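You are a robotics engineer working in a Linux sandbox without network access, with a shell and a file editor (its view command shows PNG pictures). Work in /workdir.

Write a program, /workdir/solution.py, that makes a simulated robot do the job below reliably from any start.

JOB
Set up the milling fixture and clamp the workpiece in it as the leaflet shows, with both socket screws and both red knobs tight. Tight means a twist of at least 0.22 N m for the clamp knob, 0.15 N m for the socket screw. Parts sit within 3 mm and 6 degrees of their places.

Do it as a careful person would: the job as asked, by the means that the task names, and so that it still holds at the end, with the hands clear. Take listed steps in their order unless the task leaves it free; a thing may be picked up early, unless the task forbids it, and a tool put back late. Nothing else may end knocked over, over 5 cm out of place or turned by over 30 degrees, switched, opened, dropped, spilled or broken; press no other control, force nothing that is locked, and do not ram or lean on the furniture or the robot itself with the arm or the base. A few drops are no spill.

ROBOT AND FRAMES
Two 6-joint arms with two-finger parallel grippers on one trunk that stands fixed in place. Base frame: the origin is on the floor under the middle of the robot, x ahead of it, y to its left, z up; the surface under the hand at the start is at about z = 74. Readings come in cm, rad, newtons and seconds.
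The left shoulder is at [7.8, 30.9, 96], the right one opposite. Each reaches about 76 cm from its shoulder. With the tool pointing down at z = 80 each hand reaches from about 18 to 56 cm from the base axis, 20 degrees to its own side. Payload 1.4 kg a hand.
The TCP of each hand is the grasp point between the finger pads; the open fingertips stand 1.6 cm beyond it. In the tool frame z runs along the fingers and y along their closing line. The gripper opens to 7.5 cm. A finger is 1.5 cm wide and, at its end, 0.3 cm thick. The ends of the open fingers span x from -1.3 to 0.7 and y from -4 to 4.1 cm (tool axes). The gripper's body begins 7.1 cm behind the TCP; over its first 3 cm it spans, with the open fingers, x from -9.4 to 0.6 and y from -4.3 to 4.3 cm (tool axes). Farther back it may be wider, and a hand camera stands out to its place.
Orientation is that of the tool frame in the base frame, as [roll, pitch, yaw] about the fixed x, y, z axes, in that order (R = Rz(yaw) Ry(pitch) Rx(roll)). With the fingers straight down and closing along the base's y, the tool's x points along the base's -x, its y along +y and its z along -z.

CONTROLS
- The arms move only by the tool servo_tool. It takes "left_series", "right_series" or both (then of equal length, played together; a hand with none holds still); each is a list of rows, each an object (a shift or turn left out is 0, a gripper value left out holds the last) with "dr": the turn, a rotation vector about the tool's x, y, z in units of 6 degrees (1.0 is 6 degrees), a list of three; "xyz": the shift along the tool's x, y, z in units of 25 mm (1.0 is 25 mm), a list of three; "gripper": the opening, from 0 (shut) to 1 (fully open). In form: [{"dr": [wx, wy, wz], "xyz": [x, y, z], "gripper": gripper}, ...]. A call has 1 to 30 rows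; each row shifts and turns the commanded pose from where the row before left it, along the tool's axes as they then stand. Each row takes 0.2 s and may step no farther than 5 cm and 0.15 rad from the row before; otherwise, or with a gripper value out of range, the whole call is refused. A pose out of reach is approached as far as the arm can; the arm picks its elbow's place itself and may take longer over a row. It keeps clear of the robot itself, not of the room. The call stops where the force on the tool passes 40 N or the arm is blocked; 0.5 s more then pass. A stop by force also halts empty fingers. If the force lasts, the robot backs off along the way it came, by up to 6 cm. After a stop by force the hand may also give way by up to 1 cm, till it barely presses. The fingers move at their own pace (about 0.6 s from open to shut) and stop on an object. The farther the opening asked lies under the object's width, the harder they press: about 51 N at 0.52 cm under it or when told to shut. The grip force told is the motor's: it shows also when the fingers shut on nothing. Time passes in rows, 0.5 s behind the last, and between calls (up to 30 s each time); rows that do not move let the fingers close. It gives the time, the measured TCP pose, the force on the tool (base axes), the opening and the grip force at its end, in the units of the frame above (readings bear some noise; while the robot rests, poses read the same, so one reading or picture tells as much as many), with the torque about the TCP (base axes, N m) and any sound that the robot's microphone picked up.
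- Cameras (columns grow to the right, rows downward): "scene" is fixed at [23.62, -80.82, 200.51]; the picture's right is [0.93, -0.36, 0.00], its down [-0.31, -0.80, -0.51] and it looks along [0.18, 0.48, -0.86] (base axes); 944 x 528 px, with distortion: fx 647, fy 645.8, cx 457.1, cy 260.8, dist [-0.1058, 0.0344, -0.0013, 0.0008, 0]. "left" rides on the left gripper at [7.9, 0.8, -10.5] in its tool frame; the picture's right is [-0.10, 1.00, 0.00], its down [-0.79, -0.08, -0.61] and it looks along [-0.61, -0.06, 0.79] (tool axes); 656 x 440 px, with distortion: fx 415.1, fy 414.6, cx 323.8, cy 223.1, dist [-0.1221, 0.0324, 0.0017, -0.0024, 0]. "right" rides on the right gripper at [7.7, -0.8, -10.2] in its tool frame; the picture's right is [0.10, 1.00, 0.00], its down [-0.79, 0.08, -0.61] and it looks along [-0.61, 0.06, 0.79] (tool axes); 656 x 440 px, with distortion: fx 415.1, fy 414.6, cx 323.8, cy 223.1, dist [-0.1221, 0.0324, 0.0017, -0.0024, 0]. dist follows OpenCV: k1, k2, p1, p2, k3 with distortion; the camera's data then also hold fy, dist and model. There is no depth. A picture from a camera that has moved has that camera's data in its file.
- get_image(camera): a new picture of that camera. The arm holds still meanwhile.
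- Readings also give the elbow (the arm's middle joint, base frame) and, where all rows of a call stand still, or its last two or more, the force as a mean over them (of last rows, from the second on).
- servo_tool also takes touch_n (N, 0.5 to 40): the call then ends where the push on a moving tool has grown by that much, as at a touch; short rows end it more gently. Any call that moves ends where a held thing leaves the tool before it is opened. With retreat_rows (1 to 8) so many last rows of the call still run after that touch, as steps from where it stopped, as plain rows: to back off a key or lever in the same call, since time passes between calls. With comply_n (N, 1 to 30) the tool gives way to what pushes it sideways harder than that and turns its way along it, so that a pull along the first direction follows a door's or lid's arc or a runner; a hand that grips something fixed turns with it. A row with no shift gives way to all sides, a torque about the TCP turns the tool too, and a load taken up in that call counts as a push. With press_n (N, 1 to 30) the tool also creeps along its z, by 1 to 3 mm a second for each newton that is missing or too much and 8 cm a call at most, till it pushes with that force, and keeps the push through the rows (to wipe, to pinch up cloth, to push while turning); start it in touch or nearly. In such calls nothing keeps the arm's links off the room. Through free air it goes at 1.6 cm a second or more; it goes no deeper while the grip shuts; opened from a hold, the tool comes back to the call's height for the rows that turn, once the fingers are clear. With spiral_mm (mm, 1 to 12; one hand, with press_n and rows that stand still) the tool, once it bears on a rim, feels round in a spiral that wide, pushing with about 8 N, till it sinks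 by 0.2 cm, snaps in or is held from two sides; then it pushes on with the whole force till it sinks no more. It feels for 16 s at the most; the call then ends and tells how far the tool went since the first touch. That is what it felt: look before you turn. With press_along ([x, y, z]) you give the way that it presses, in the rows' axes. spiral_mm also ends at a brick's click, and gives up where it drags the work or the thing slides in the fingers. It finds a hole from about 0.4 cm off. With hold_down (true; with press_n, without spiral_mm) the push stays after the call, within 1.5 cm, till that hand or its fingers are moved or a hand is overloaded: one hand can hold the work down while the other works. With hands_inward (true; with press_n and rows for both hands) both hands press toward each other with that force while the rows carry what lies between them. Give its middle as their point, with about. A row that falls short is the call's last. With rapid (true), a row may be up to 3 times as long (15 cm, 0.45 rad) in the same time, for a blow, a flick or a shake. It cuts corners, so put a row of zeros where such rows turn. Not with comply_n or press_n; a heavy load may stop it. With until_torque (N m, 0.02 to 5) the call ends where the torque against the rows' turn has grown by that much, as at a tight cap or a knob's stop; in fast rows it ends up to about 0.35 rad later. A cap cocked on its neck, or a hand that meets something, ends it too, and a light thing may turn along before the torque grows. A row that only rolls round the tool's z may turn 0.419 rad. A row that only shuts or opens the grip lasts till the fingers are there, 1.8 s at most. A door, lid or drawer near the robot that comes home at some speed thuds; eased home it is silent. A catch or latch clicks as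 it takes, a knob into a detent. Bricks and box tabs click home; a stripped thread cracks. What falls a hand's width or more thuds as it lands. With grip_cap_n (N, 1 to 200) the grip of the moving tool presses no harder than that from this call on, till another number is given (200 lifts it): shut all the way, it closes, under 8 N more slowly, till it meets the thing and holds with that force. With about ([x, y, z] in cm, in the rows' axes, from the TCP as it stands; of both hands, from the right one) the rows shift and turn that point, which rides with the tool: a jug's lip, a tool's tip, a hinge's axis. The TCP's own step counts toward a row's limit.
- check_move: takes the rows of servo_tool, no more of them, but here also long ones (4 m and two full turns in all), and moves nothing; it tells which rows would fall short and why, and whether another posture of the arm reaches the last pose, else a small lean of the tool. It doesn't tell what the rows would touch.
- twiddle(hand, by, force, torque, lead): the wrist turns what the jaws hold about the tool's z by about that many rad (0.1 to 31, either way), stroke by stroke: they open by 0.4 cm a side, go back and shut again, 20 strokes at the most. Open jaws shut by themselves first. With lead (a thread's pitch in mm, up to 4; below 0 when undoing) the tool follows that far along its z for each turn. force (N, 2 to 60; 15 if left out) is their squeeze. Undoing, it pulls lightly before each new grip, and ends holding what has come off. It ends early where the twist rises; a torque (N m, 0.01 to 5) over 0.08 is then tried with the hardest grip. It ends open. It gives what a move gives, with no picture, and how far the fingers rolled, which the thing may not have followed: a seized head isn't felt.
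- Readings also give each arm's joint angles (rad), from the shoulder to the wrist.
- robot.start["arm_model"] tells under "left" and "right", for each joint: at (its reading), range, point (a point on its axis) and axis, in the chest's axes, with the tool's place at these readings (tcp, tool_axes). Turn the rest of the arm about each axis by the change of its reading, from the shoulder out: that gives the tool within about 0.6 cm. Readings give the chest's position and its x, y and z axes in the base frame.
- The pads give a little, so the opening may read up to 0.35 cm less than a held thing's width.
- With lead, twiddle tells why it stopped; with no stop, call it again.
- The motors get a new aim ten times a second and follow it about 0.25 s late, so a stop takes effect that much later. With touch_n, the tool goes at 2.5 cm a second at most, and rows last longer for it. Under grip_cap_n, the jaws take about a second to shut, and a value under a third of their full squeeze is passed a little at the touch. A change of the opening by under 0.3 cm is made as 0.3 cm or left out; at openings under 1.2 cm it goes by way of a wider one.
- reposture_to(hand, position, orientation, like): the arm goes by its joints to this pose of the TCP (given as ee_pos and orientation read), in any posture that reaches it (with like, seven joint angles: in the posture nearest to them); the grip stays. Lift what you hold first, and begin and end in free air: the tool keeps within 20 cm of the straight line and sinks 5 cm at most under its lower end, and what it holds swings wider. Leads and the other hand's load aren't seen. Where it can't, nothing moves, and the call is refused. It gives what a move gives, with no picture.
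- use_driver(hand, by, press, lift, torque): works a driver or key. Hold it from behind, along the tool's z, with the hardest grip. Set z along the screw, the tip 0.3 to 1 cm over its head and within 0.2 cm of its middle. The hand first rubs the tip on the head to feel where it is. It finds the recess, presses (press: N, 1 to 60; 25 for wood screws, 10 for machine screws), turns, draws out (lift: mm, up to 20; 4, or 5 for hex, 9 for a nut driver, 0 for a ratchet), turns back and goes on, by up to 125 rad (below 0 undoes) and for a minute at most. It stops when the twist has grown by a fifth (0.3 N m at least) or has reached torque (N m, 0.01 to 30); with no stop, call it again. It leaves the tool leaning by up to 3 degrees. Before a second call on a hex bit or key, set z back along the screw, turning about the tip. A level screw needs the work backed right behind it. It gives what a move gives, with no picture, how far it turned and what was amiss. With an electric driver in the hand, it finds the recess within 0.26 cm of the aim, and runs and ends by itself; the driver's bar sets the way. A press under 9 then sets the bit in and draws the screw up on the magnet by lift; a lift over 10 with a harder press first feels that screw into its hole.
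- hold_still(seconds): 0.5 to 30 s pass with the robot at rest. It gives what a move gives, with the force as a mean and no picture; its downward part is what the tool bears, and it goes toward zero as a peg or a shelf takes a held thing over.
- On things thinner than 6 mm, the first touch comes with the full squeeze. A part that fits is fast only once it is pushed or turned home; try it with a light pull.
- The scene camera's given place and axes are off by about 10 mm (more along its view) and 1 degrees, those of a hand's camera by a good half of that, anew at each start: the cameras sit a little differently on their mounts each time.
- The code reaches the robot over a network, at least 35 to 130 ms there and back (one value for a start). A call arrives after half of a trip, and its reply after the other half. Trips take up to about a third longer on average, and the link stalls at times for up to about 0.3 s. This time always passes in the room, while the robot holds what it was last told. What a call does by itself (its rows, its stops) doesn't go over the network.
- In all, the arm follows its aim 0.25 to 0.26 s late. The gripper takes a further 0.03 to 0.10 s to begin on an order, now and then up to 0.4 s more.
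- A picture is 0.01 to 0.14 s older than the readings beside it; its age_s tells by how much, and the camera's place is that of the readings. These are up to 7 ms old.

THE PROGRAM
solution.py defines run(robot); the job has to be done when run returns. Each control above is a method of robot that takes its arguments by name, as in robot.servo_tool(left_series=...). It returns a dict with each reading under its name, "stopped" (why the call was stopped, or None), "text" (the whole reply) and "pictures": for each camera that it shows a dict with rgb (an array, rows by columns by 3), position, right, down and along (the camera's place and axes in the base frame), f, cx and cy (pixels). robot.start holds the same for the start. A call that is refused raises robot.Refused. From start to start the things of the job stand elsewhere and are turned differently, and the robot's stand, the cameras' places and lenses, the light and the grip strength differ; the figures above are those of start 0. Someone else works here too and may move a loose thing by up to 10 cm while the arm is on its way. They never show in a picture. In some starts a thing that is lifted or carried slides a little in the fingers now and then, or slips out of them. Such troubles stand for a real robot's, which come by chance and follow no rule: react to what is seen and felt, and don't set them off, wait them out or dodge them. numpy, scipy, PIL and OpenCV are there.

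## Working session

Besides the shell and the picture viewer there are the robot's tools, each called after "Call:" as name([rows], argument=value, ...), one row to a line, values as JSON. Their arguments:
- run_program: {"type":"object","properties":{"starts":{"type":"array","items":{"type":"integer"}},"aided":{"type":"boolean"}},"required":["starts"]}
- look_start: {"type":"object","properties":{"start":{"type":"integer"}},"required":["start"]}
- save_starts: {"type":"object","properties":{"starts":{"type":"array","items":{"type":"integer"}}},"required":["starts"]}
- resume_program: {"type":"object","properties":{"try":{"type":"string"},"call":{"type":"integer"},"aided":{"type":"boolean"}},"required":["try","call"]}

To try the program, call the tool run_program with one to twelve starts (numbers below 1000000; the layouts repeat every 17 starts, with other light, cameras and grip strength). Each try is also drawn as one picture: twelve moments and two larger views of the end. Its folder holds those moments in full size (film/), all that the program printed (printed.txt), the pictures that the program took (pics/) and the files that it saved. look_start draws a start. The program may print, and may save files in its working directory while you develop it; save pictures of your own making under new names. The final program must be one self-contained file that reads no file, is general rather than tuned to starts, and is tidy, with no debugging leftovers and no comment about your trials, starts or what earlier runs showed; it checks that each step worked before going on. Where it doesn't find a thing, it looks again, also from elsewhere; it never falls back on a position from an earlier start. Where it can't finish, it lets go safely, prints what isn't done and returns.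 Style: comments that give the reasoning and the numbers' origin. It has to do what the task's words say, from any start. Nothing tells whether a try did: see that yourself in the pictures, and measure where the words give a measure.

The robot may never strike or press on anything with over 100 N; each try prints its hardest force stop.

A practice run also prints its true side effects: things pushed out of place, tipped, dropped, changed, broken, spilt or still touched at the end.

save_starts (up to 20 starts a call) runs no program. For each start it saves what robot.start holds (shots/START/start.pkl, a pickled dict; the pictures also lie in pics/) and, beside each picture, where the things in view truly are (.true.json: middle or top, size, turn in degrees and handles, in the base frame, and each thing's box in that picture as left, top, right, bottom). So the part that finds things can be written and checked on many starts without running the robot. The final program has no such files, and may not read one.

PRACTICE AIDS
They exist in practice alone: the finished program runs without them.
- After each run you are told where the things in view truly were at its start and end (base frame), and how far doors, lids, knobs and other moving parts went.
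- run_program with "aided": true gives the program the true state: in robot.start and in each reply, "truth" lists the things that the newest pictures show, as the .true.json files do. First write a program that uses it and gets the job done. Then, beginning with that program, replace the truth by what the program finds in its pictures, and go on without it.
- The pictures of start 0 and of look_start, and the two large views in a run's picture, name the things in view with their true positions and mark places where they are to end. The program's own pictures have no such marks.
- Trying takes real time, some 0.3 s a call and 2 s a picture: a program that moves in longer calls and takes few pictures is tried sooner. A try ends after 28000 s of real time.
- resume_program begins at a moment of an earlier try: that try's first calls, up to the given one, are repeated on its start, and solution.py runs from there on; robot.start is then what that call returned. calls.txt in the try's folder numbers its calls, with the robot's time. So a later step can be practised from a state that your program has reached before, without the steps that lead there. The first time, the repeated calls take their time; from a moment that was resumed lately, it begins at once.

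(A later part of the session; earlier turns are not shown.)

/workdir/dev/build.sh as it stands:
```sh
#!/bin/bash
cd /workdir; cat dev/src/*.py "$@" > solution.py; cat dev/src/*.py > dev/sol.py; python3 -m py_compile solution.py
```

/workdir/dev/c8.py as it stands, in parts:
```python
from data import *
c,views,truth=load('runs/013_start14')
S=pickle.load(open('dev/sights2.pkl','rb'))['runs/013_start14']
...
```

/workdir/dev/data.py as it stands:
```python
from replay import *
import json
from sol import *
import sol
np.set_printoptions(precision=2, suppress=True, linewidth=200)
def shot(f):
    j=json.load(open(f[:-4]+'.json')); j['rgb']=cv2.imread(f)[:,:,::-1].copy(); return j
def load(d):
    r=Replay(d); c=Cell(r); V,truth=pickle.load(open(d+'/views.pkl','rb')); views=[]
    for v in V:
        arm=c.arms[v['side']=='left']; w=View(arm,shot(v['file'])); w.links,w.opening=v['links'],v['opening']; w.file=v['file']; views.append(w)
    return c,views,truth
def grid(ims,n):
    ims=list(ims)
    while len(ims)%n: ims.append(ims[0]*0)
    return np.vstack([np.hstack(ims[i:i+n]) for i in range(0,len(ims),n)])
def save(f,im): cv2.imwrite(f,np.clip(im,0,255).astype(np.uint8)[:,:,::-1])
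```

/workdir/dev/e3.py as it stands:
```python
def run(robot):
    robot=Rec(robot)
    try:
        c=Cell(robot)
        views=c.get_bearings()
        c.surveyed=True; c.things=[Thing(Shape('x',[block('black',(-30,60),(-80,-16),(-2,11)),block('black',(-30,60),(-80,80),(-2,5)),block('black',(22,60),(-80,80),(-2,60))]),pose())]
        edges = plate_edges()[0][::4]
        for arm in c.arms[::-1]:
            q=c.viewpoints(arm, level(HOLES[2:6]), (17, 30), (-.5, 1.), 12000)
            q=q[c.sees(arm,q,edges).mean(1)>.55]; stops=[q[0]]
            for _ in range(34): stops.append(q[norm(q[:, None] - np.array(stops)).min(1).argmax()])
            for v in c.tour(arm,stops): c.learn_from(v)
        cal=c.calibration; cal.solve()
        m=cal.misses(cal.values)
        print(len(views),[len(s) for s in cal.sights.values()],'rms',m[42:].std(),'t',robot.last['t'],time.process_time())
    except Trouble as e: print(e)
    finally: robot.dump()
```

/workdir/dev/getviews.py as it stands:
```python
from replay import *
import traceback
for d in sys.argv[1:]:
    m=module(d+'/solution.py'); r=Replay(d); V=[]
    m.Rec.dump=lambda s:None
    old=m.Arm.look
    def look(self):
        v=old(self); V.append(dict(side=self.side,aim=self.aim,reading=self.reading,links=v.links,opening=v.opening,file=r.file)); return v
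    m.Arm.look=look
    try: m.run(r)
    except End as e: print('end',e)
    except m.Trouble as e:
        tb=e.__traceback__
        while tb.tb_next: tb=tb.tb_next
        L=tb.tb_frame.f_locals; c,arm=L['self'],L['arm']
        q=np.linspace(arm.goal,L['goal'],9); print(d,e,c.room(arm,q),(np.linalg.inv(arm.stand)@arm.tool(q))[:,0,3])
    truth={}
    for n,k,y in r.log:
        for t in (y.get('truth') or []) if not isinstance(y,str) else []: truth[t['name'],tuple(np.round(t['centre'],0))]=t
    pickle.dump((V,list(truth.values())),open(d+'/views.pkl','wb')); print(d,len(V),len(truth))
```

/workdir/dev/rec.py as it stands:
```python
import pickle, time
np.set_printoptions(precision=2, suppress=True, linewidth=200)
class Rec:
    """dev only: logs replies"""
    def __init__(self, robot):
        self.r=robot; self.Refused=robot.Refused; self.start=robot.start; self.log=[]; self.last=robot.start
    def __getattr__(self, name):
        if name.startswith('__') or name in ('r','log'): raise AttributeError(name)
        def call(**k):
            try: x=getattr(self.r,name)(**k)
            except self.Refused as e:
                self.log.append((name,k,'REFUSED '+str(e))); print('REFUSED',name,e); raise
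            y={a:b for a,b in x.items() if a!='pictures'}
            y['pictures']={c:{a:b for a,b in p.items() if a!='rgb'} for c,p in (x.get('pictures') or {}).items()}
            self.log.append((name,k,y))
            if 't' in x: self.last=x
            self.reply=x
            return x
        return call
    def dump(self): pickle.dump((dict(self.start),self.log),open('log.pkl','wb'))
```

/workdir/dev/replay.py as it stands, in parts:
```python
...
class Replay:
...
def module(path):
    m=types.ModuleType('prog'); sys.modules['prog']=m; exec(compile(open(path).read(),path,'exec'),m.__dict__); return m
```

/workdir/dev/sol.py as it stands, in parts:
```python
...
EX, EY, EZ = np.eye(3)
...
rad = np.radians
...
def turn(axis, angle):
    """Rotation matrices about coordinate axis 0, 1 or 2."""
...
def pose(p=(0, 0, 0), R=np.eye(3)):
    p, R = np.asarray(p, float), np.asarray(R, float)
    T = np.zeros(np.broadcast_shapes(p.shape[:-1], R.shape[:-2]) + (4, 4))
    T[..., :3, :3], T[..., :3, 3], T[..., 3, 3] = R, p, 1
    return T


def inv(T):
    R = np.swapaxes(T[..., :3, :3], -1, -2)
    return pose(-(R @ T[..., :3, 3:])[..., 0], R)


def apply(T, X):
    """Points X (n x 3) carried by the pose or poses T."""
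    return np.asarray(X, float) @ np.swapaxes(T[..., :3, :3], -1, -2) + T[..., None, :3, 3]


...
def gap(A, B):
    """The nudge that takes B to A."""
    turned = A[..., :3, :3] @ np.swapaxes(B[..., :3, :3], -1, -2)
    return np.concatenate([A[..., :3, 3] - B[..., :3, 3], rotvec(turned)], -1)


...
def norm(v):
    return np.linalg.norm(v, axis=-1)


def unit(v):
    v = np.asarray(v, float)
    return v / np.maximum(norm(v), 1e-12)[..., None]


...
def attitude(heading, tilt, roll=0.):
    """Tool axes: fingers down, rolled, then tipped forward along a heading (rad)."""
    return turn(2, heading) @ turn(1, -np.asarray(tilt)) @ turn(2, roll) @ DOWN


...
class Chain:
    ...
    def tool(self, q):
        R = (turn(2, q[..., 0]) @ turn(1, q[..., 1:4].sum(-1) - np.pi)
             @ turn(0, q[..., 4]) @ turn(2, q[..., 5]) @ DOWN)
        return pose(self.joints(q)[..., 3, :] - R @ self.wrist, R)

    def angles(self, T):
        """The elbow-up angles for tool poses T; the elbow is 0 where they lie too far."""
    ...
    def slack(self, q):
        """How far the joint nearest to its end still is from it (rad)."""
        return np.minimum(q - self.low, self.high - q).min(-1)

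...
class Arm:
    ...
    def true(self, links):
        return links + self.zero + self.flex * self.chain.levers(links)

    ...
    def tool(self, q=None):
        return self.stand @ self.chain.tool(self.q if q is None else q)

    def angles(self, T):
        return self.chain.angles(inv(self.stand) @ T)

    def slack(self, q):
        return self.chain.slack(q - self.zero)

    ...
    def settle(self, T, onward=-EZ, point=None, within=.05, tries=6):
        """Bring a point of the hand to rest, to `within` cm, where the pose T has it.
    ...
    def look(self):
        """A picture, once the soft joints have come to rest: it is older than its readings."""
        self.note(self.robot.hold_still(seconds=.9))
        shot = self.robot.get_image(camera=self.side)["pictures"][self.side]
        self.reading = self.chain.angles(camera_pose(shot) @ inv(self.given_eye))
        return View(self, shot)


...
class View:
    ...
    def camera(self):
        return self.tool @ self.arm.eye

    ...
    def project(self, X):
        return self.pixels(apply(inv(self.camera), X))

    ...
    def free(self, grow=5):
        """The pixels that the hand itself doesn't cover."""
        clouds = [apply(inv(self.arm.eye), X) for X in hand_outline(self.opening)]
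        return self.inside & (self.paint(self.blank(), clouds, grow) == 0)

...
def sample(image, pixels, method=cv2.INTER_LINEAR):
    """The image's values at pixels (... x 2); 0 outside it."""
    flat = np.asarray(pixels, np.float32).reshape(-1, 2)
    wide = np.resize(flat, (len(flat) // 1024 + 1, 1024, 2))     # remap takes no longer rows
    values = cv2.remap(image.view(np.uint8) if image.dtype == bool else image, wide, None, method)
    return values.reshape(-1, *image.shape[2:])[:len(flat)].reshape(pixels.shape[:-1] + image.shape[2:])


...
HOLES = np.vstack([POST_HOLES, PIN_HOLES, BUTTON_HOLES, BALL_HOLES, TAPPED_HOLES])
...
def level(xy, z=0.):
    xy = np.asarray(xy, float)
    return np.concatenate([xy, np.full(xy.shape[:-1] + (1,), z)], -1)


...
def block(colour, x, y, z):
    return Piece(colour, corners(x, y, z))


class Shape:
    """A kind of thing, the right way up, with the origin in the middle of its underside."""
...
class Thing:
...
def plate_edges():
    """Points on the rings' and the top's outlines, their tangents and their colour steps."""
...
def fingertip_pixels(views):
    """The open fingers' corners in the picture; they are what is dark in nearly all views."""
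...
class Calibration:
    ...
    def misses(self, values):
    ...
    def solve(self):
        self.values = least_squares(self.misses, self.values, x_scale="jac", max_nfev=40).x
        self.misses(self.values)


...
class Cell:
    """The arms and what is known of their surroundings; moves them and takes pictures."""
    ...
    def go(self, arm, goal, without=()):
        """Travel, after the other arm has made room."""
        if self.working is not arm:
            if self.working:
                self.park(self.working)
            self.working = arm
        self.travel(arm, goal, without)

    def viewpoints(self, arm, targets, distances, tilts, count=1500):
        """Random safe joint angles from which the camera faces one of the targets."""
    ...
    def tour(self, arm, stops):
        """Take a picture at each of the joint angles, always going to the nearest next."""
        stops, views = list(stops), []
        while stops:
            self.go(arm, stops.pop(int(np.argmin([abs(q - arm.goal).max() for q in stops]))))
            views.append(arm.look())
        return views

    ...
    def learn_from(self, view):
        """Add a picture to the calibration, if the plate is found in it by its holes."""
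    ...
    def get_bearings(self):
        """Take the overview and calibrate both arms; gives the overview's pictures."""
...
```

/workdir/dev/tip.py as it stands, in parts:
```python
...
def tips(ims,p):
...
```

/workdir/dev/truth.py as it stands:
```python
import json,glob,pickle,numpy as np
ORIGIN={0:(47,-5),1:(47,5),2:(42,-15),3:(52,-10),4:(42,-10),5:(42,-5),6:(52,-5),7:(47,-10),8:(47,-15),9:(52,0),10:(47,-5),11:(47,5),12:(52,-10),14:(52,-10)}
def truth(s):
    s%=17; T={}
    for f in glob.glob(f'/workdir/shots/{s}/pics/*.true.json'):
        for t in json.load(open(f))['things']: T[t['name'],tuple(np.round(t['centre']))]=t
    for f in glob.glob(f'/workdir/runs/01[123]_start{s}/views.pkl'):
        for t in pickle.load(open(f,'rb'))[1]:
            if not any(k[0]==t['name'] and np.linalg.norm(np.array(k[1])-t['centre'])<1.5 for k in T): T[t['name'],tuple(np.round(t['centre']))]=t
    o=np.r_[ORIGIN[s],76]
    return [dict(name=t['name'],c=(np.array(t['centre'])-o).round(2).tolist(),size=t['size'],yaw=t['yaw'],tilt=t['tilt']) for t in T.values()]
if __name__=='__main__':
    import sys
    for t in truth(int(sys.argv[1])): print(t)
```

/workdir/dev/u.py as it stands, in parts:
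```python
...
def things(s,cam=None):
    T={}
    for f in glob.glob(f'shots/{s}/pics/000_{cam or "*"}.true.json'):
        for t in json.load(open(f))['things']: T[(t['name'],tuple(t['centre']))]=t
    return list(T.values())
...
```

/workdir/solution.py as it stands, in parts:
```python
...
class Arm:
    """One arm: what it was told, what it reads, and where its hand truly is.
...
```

View /workdir/v/a.png

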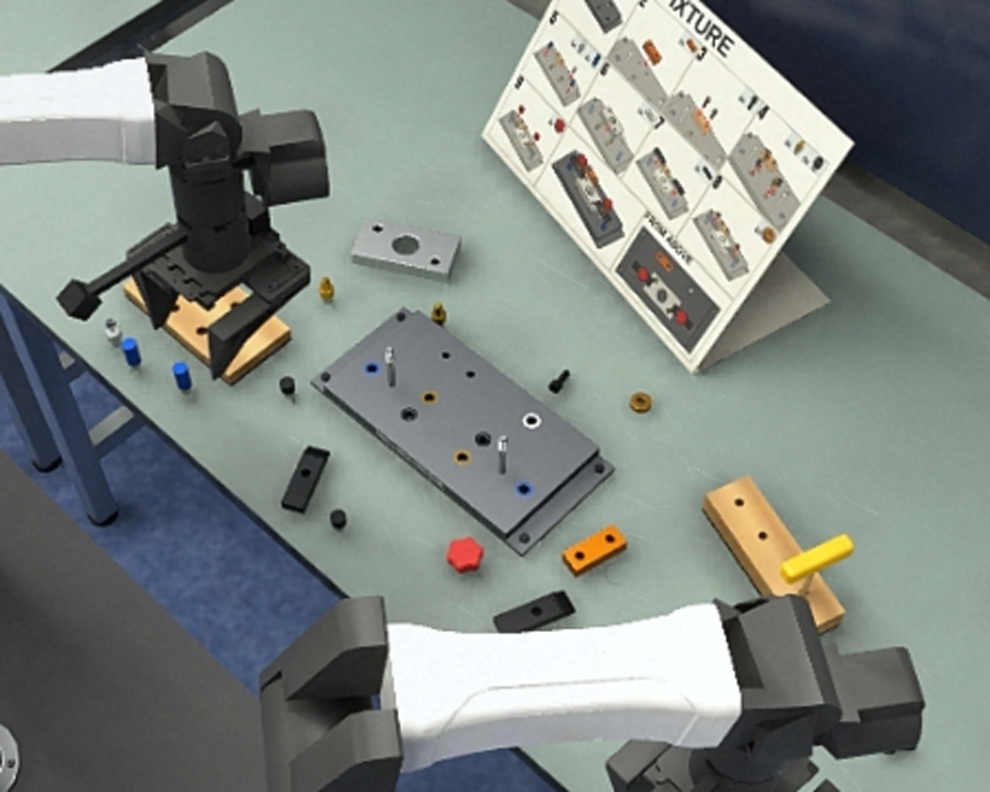

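```bash
cd /workdir && sed -i 's/o=np.r_\[ORIGIN\[s\],76\]/o=np.r_[ORIGIN[s],76]-[.5,0,0]/' dev/truth.py && python3 - <<'E'
import sys; sys.path.insert(0,'dev')
from truth import truth
T=[(t['name'],t['c'],t['size'],t['yaw'],t['tilt']) for t in truth(9)]
open('dev/e4.py','w').write('TRUTH='+repr(T)+'''
def run(robot):
    robot=Rec(robot)
    try:
        c=Cell(robot)
        views=c.get_bearings()
        c.surveyed=True
        for n,p,s,yaw,tilt in TRUTH:
            h=np.array(s)/2+.3
            if 'screw' in n: h=np.array([1.8,1.8,.9])
            c.things.append(Thing(Shape(n,[block('black',*zip(-h,h))]),pose(p,turn(2,rad(yaw)))))
        edges = plate_edges()[0][::4]
        seen=set()
        for arm in c.arms[::-1]:
            targets=[np.array(p) for n,p,s,yaw,tilt in TRUTH[:17] if (p[1]>0)==(arm.out>0)]+[np.array([0,7.8*arm.out,4.])]
            stops=[]
            for p in targets:
                q=c.viewpoints(arm,p[None],(12,17),(-.7,1.0),6000)
                if not len(q): continue
                d=unit((arm.tool(q)@arm.eye)[:,:3,3]-p)
                pick=[d[:,2].argmin(),d[:,2].argmax()]
                pick.append(norm(d[:,None]-d[pick]).min(1).argmax())
                stops+=list(q[pick])
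            for v in c.tour(arm,stops): pass
            for hole,tilt in ((0,.5),(3,.3),(7,.8)):
                p=level(HOLES[hole],9); o=p-apply(arm.stand,[arm.chain.base])[0]
                T=pose(p,attitude(np.arctan2(o[1],o[0]),tilt)); q=arm.angles(T)
                if arm.slack(q)<.05: continue
                c.go(arm,q); t=robot.last['t']; n=len(robot.log)
                arm.settle(T); print(arm.side,hole,len(robot.log)-n,round(robot.last['t']-t,1),gap(arm.tool(),T)*[10,10,10,1e3,1e3,1e3])
                arm.look(); print('   rest',gap(arm.tool(),T)*[10,10,10,1e3,1e3,1e3])
    except Exception as e: print(repr(e))
    finally: robot.dump()
''')
E
dev/build.sh dev/rec.py dev/e4.py
```

```text
(no output)
```

Call:
run_program(starts=[9])

```text
start 9: the program ran to its end; ended at 596 s after 342 calls; force stops 0; side effects: none; picture: runs/014_start9/film.png
truly, at the start (base frame, cm): rest button middle [44.1, 15.7, 75.2], turned -60.0 degrees; rest button middle [36.7, 0.1, 75.2], turned -71.0 degrees; shoulder pin middle [55.7, 22.1, 75.9], turned 135.0 degrees; shoulder pin middle [61.6, 10.7, 75.9], turned -131.0 degrees; heel post middle [36.9, 24.0, 76.1], turned 145.0 degrees; heel post middle [35.3, 30.4, 76.1], turned 138.0 degrees; tooling ball middle [35.8, 34.4, 76.1], turned -30.0 degrees; aluminum workpiece middle [66.5, 20.6, 74.9], turned 119.0 degrees; strap clamp middle [42.7, -20.5, 74.6], turned 158.0 degrees; thick washer middle [68.7, -11.8, 74.4], turned -102.0 degrees; strap clamp middle [38.2, 6.6, 74.6], turned -154.0 degrees; setting block middle [51.8, -20.1, 74.8], turned 166.0 degrees; clamp knob middle [36.4, -50.3, 75.2], turned 159.0 degrees; clamp knob middle [42.4, -11.6, 75.2], turned 87.0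 degrees; socket screw middle [55.6, -53.5, 74.5], turned -103.0 degrees; socket screw middle [65.1, -3.8, 74.5], turned -49.0 degrees
truly, at the end (base frame, cm): rest button middle [44.1, 15.7, 75.2], turned -60.0 degrees; shoulder pin middle [55.7, 22.1, 75.9], turned 135.0 degrees; shoulder pin middle [61.6, 10.7, 75.9], turned -131.0 degrees; heel post middle [36.9, 24.0, 76.1], turned 145.0 degrees; heel post middle [35.3, 30.4, 76.1], turned 138.0 degrees; tooling ball middle [35.8, 34.4, 76.1], turned -30.0 degrees; aluminum workpiece middle [66.5, 20.6, 74.9], turned 119.0 degrees; strap clamp middle [42.7, -20.5, 74.6], turned 158.0 degrees; thick washer middle [68.7, -11.8, 74.4], turned -102.0 degrees; thick washer middle [49.3, -32.6, 74.4], turned -120.0 degrees; setting block middle [51.8, -20.1, 74.8], turned 166.0 degrees; clamp knob middle [36.4, -50.3, 75.2], turned 159.0 degrees; clamp knob middle [42.4, -11.6, 75.2], turned 87.0 degrees; socket screw middle [55.6, -53.5, 74.5], turned -103.0 degrees; socket screw middle [65.1, -3.8, 74.5], turned -49.0 degrees; plug block middle [45.0, 30.0, 75.0], turned -90.0 degrees
left 0 6 16.8 [ 0.9   0.23  0.81  0.78 -2.54  1.3 ]
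   rest [ 0.68  0.14 -0.9   1.12  0.12  2.5 ]
left 3 6 15.3 [ 0.    0.75  1.11 -1.15  0.99 -0.69]
   rest [ 0.57  0.6   1.13 -2.13  0.58 -2.54]
left 7 5 13.7 [-0.18 -0.02  0.43  0.09  0.25 -3.7 ]
   rest [ 0.17  0.3  -1.05  2.72  0.12 -4.46]
right 3 6 16.9 [-1.2   0.1  -1.77 -4.33  3.67  1.55]
   rest [-1.21  0.09 -2.21 -4.89  5.69  0.54]
right 7 6 16.8 [-0.24 -0.06  1.33 -0.25  0.84 -0.36]
   rest [-0.43  0.14  0.46  0.88  2.3   0.04]
```

```bash
cd /workdir && python3 dev/getviews.py runs/014_start9 && cat > dev/t1.py <<'E'
from replay import *
np.set_printoptions(precision=1, suppress=True, linewidth=200)
d='runs/014_start9'; m=module(d+'/solution.py'); r=Replay(d); m.Rec.dump=lambda s:None
S=m.Arm.settle; snd=m.Arm.send; lk=m.Arm.look; on=[None]
def settle(self,T,**k):
    on[0]=self.angles(T); print('q',np.round(on[0],2).tolist()); x=S(self,T,**k); print('way',self.way); lk(self); print('rest',(on[0]-self.q)*1e3); r.i-=2; r.k-=1; on[0]=None; return x
def send(self,aims,**k):
    x=snd(self,aims,**k)
    if on[0] is not None: print('  miss',(on[0]-self.q)*1e3,' aim-read',(self.aim-self.reading)*1e3)
    return x
m.Arm.settle=settle; m.Arm.send=send; m.print=lambda *a:None
try: m.run(r)
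except End as e: print(e)
E
python3 dev/t1.py
```

```text
left 0 6 16.8 [ 0.89  0.24  0.81  0.78 -2.55  1.3 ]
   rest [ 0.68  0.14 -0.9   1.12  0.11  2.5 ]
left 3 6 15.3 [ 0.    0.75  1.1  -1.15  0.98 -0.7 ]
   rest [ 0.57  0.6   1.13 -2.13  0.57 -2.54]
left 7 5 13.7 [-0.18 -0.02  0.43  0.09  0.25 -3.7 ]
   rest [ 0.16  0.31 -1.05  2.73  0.11 -4.47]
right 3 6 16.9 [-1.2   0.1  -1.77 -4.33  3.67  1.54]
   rest [-1.22  0.09 -2.21 -4.89  5.69  0.53]
right 7 6 16.8 [-0.24 -0.06  1.33 -0.24  0.84 -0.36]
   rest [-0.43  0.14  0.47  0.89  2.3   0.03]
runs/014_start9 101 0
q [-0.38, 0.62, 1.36, 0.68, -0.0, 0.0]
  miss [-2.53  5.41 -6.34 -0.05  0.86  6.06]  aim-read [ -9.03  31.37  12.08 -21.91 -17.14  21.06]
  miss [-2.54 -0.39  0.87 -3.63  5.14  3.62]  aim-read [-11.44  30.77  13.27 -25.55 -12.04  24.37]
  miss [ 0.5   0.65  3.81 -7.54  3.47  1.07]  aim-read [ -9.68  31.62  16.65 -31.28 -11.14  23.64]
  miss [ 1.68 -0.75 -5.77  5.64 -1.31 -3.3 ]  aim-read [ -8.25  30.53   8.96 -21.85 -14.19  19.81]
  miss [ 0.95  2.98 -5.01  1.18 -1.45 -3.52]  aim-read [ -8.14  33.85   6.85 -23.49 -14.99  17.93]
  miss [-0.53  0.04  2.74 -0.75 -1.9   0.16]  aim-read [ -9.14  32.47  12.1  -24.8  -16.17  19.85]
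way [-1.  1.  1. -1. -1.  1.]
rest [-0.29 -3.74  2.45  0.74 -1.92 -1.46]
q [-0.64, 1.17, 0.32, 1.37, -0.01, 0.0]
  miss [  2.79  16.39 -24.13   3.08  -4.71  -2.25]  aim-read [ -4.09 -31.22  -5.69 -18.04 -22.59  13.66]
  miss [-1.12 11.3  -7.92  8.55 -0.51 -0.68]  aim-read [ -5.35 -21.62 -10.26  -9.48 -22.86  13.09]
  miss [ -0.63   8.69 -25.13   9.57  -0.49   0.95]  aim-read [ -5.42 -18.61 -31.46  -4.37 -23.09  14.39]
  miss [-0.78 -8.57  8.93 -5.53  4.37  2.92]  aim-read [ -5.89 -31.44  -9.97 -14.66 -18.47  16.83]
  miss [ -1.18   5.13 -19.39   3.39   1.22   0.58]  aim-read [ -6.68 -22.11 -33.83  -8.56 -19.44  15.95]
  miss [-1.62  3.97 -3.42 -0.63  2.09  1.78]  aim-read [ -7.7  -20.67 -27.54 -10.78 -17.96  17.44]
way [-1. -1.  1. -1. -1.  1.]
rest [-2.25  0.25  3.86 -3.26  3.3   3.98]
q [-0.4, 0.72, 1.34, 0.31, -0.0, 0.0]
  miss [-2.21  8.18 -3.92 -5.56  7.41  6.57]  aim-read [  4.25  34.95  12.84 -27.93  25.99  22.14]
  miss [-1.21 -1.38 -1.85  2.02 -0.31 -5.44]  aim-read [  3.15  33.23  11.16 -25.63  25.3   16.38]
  miss [-2.63  2.45 -2.21 -0.4  -0.75 -0.15]  aim-read [  1.12  36.34   9.89 -27.03  24.7   18.94]
  miss [ 2.9  -0.14 -1.89  5.88 -3.83 -1.25]  aim-read [  5.33  35.01   9.11 -20.92  21.25  17.77]
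  miss [-0.52  1.16  0.02 -1.44  3.03  2.93]  aim-read [  3.37  36.23  10.07 -25.34  26.2   21.33]
way [ 1.  1.  1. -1.  1.  1.]
rest [-0.81 -2.45  0.4   0.79  2.08  5.44]
q [0.57, 0.97, 0.71, 1.18, 0.02, -0.0]
  miss [  1.18  -5.49   1.62 -10.47  -1.1   -5.29]  aim-read [ -5.32  23.34  19.59 -31.58  16.89 -20.29]
  miss [ 2.3   4.46  6.45 -2.47 -0.68  0.71]  aim-read [ -3.07  28.08  26.   -33.36  16.28 -19.31]
  miss [-4.08 -0.05  0.45  1.29  3.77  0.96]  aim-read [ -8.3   25.8   23.21 -30.86  20.41 -18.71]
  miss [ 2.39  3.3   2.77 -1.75 -4.06 -1.35]  aim-read [ -3.87  29.12  25.76 -33.24  14.42 -20.54]
  miss [-0.73  0.28 -3.39  2.51 -1.89  1.56]  aim-read [ -5.8   27.75  20.98 -29.88  14.57 -18.3 ]
  miss [-2.03 -2.71 -1.35 -1.29  1.85 -0.15]  aim-read [ -7.46  24.91  21.32 -32.44  17.39 -19.23]
way [-1.  1.  1. -1.  1. -1.]
rest [-1.88 -5.64  2.58 -4.31  1.57  0.8 ]
q [0.64, 1.06, 0.7, 0.59, 0.01, -0.01]
  miss [-1.21  1.29 -0.84 -0.23 -4.13 -3.54]  aim-read [  5.11  31.31  19.43 -24.53 -21.98 -19.33]
  miss [ 1.86  1.3   0.84 -4.18 -0.21  3.98]  aim-read [  7.03  32.54  20.31 -28.71 -21.98 -15.17]
  miss [ 0.8   1.28 -4.93  1.15  0.27 -4.39]  aim-read [  6.9   33.17  14.95 -25.47 -21.6  -21.55]
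  miss [-0.   -3.62 -0.39 -1.9   0.42  2.32]  aim-read [  6.5   28.93  17.02 -27.96 -21.32 -17.04]
  miss [ 0.91  0.56  8.43 -5.8  -0.49 -0.7 ]  aim-read [  7.41  31.3   25.67 -32.78 -22.02 -18.9 ]
  miss [-0.1   1.87  2.23 -4.94  0.13  0.51]  aim-read [  6.85  32.88  23.68 -34.83 -21.65 -18.03]
way [ 1.  1.  1. -1. -1. -1.]
rest [-0.08  0.67  1.37 -3.41 -1.41  1.48]
```

```bash
cd /workdir && cat >> dev/data.py <<'E'
def calibrated(d):
    """cell with a calibration like the program's (cached), views"""
    c,views,truth=load(d); f=d+'/cal.pkl'
    if os.path.exists(f):
        c.calibration.sights,c.calibration.tips,c.calibration.values=pickle.load(open(f,'rb')); c.calibration.misses(c.calibration.values)
    else:
        for arm in c.arms:
            own=[v for v in views if v.arm is arm]
            if len(own)<8: continue
            c.calibration.tips[arm.side]=fingertip_pixels(own[:13])
            for v in own[:26]:
                if len(c.calibration.sights[arm.side])<13: c.learn_from(v)
            c.calibration.solve()
        pickle.dump((c.calibration.sights,c.calibration.tips,c.calibration.values),open(f,'wb'))
    return c,views
def crop(v,p,half,n=240):
    """upright virtual close-up of point p, +-half cm"""
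    C=v.camera; z=unit(p-C[:3,3]); x=np.cross(z,EZ); x=unit(x) if norm(x)>.05 else EY; y=np.cross(z,x)
    g=np.linspace(-half,half,n); X=p+g[None,:,None]*x+g[:,None,None]*y
    U=v.project(X.reshape(-1,3)).reshape(n,n,2).astype(np.float32)
    return cv2.remap(v.rgb,U,None,cv2.INTER_CUBIC)
E
cat > dev/t1.py <<'E'
from data import *
from truth import truth
c,views=calibrated('runs/014_start9')
ims=[]; done=set()
for t in truth(9)[:17]+[dict(name='stud',c=[0,7.8,4.],size=[6,1,1]),dict(name='stud2',c=[0,-7.8,4.],size=[6,1,1])]:
    p=np.array(t['c']); cand=[]
    for v in views:
        u=v.project([p])[0]; d=v.camera[:3,3]-p
        if norm(d)<19 and sample(v.free(25),u[None],cv2.INTER_NEAREST)[0] and apply(inv(v.camera),[p])[0,2]>0: cand.append((unit(d)[2],v))
    cand.sort(key=lambda x:x[0])
    if len(cand)<2: continue
    for e,v in (cand[0],cand[-1]):
        im=crop(v,p,max(t['size'])*.6+.5,200); im=(255*(im/255.)**.7).astype(np.uint8); cv2.putText(im,f"{t['name'][-6:]} {np.degrees(np.arcsin(e)):.0f}",(2,12),0,.4,(255,255,0)); ims.append(im)
save('v/a.png',grid(ims,8))
E
python3 dev/t1.py
```

```text
(no output)
```

View /workdir/v/a.png

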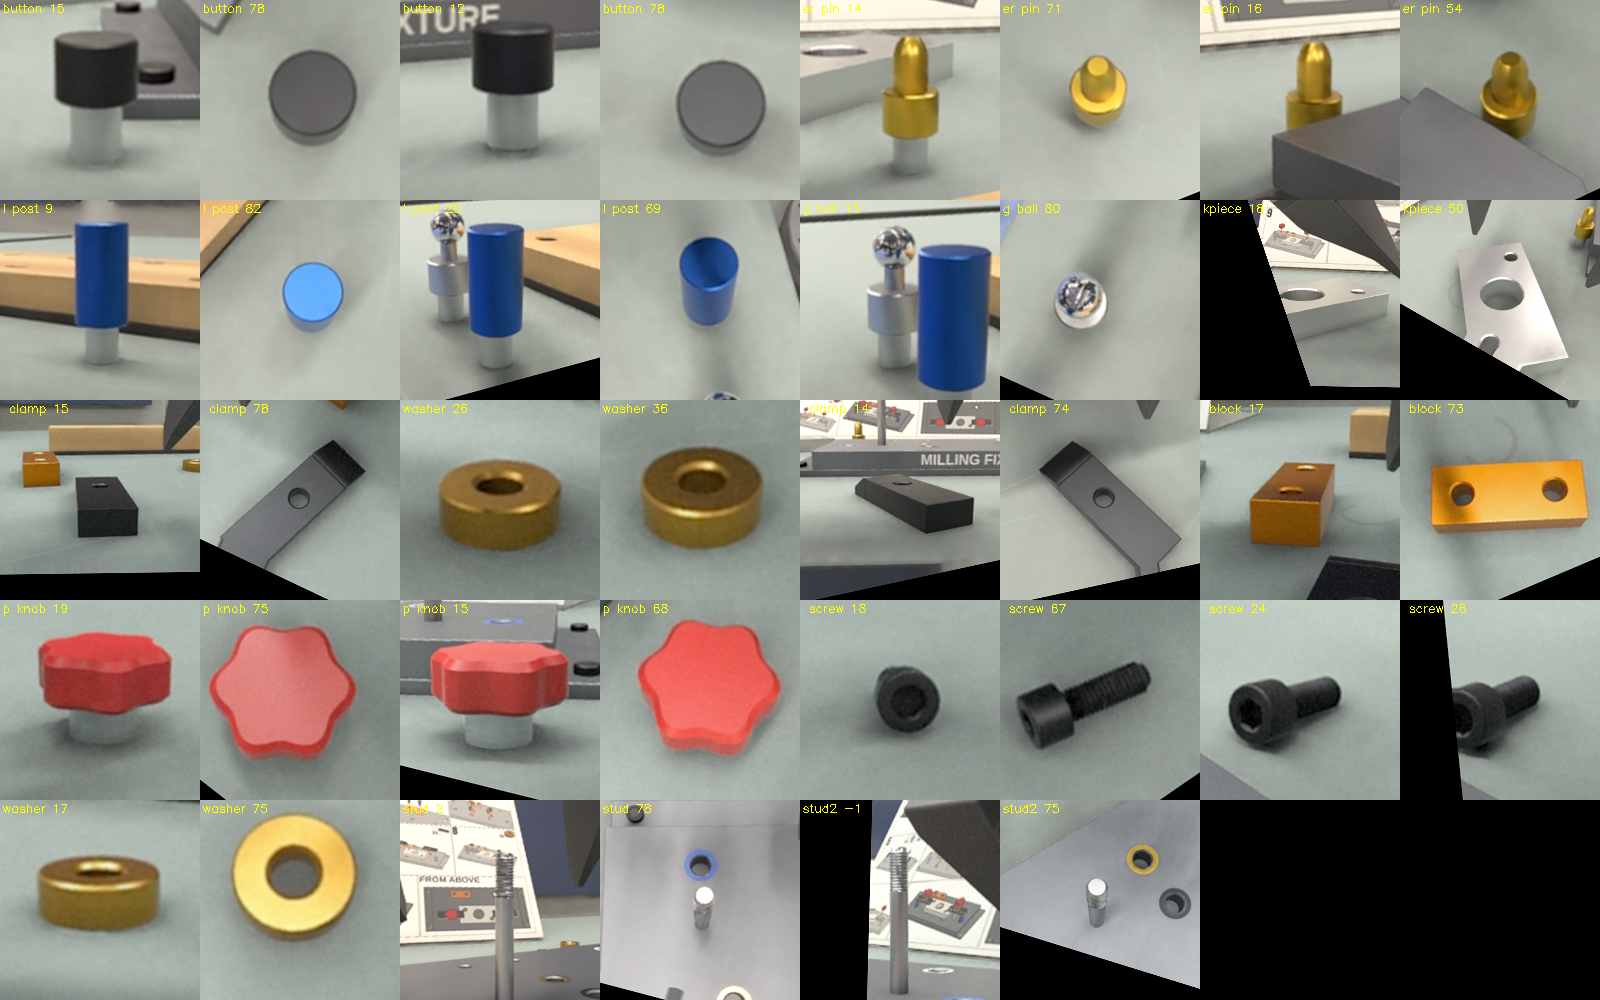

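```bash
cd /workdir && cat > dev/t1.py <<'E'
from data import *
ims=[]
for s in range(17):
    for h in ('left','right'):
        ims.append(cv2.resize(cv2.imread(f'shots/{s}/pics/000_{h}.png')[:330,:,::-1],(262,132),interpolation=cv2.INTER_AREA))
save('v/a.png',grid(ims,6))
E
python3 dev/t1.py
```

```text
(no output)
```

View /workdir/v/a.png

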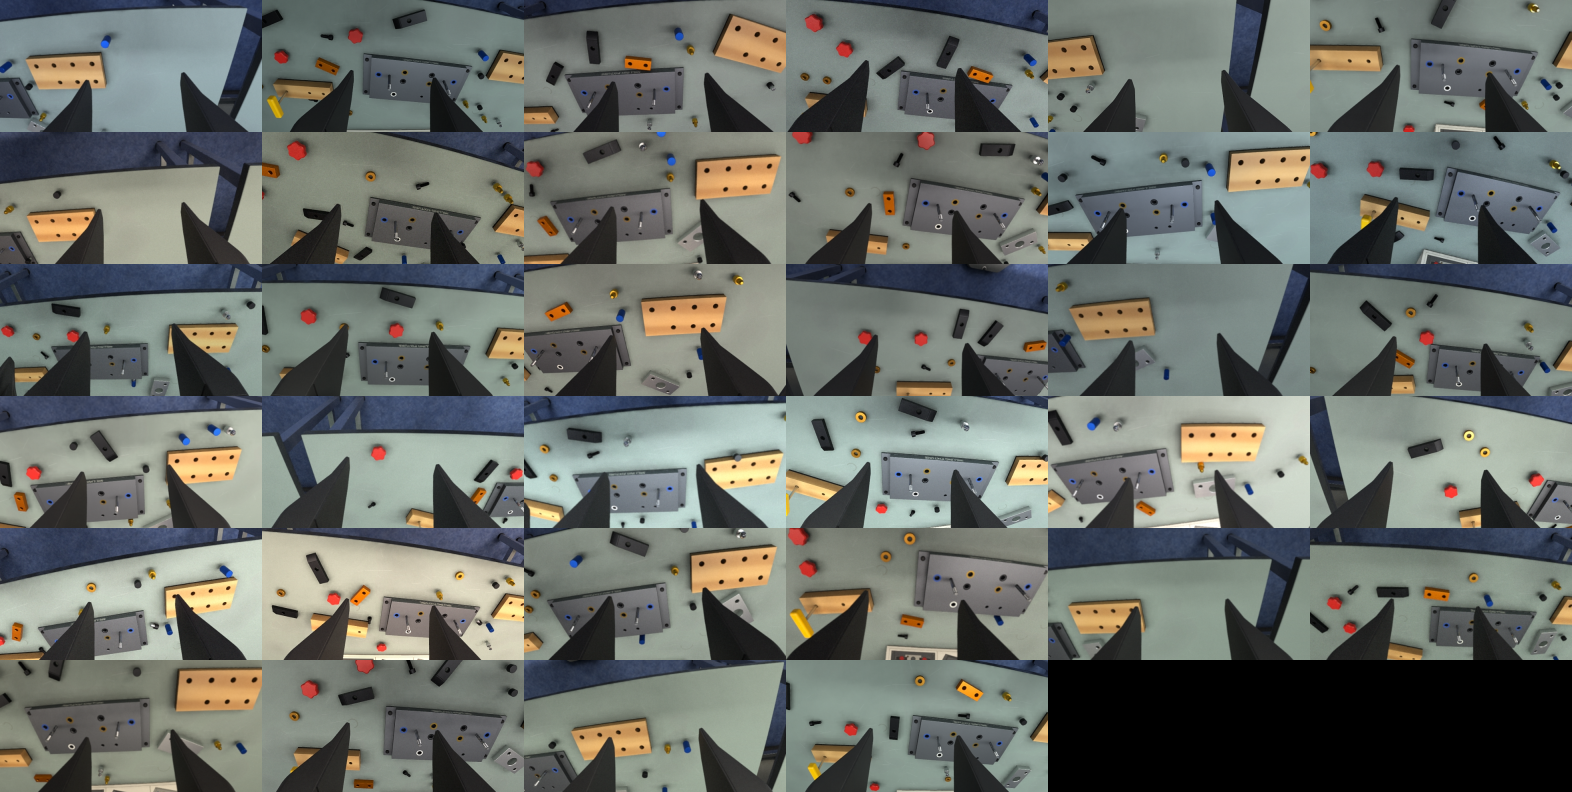

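```bash
cd /workdir && python3 - <<'E'
import json,glob
for s in range(17):
    T={}
    for f in glob.glob(f'shots/{s}/pics/*.true.json'):
        for t in json.load(open(f))['things']: T[t['name'],tuple(t['centre'])]=t
    for t in T.values():
        if (t['tilt']!=0 and not('screw' in t['name'] and t['tilt']==81)) or t['foot_top_z'][0]!=74: print(s,t['name'],t['centre'],t['yaw'],t['tilt'],t['foot_top_z'])
E
cat > dev/t1.py <<'E'
from data import *
from truth import truth
ims=[]
for d,s,names in (('runs/013_start10',10,('button',)),('runs/012_start11',11,('pin','post','ball','button')),('runs/012_start3',3,('pin','post','ball','button')),('runs/013_start1',1,('button',))):
    c,views=calibrated(d)
    for t in truth(s):
        if not t['name'].endswith(names) or (t['tilt']==0 and abs(t['c'][2]-t['size'][2]/2+2)<.12): continue
        p=np.array(t['c']); n=0
        for v in views+list(c.lens.values()):
            u=v.project([p])[0]
            if sample(v.free(8),u[None],cv2.INTER_NEAREST)[0] and n<3:
                im=crop(v,p,5,200); cv2.putText(im,f"{s} {t['name'][-6:]} {t['tilt']}",(2,12),0,.4,(255,255,0)); ims.append(im); n+=1
save('v/a.png',grid(ims,6))
E
python3 dev/t1.py
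```

```text
0 socket screw [37.9, -29.4, 74.5] -153.0 81 [73.5, 75.5]
1 rest button [48.1, 43.6, 75.2] 163.0 180 [74.0, 76.4]
1 socket screw [68.0, -35.8, 74.5] -28.0 81 [73.5, 75.5]
2 socket screw [54.9, -19.2, 74.5] -41.0 81 [73.5, 75.5]
3 rest button [56.8, 4.3, 75.8] -13.0 0 [74.6, 77.0]
3 socket screw [56.8, -30.0, 74.5] 126.0 81 [73.5, 75.5]
4 socket screw [46.0, -53.1, 74.5] -29.0 81 [73.5, 75.5]
4 socket screw [32.9, -28.4, 74.5] -140.0 81 [73.5, 75.5]
5 socket screw [29.2, -11.1, 74.5] 175.0 81 [73.5, 75.5]
6 heel post [63.6, 5.0, 74.8] 85.0 90 [73.7, 75.9]
6 socket screw [49.9, -23.9, 74.5] -88.0 81 [73.5, 75.5]
7 socket screw [47.9, -39.1, 74.5] 121.0 81 [73.5, 75.5]
8 socket screw [30.4, -30.8, 74.5] -149.0 81 [73.5, 75.5]
9 socket screw [55.6, -53.5, 74.5] -103.0 81 [73.5, 75.5]
9 socket screw [65.1, -3.8, 74.5] -49.0 81 [73.5, 75.5]
10 rest button [38.0, 21.3, 75.9] 88.0 11 [74.5, 77.2]
10 socket screw [35.9, -12.0, 74.5] 165.0 81 [73.5, 75.5]
10 socket screw [63.9, -10.8, 74.5] 47.0 81 [73.5, 75.5]
11 shoulder pin [46.2, 27.9, 76.7] -120.0 8 [74.6, 78.7]
11 socket screw [64.8, -13.9, 74.5] -86.0 81 [73.5, 75.5]
12 rest button [52.5, 7.6, 74.8] -33.0 90 [73.7, 75.9]
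12 socket screw [56.2, -28.6, 74.5] 83.0 82 [73.4, 75.7]
13 socket screw [28.4, -20.7, 74.5] 170.0 81 [73.5, 75.5]
14 socket screw [50.7, -37.4, 74.5] -79.0 81 [73.5, 75.5]
14 socket screw [42.5, -44.5, 74.5] -170.0 81 [73.5, 75.5]
15 socket screw [27.7, -10.9, 74.5] 147.0 81 [73.5, 75.5]
16 socket screw [46.6, -41.2, 74.5] 160.0 81 [73.5, 75.5]
```

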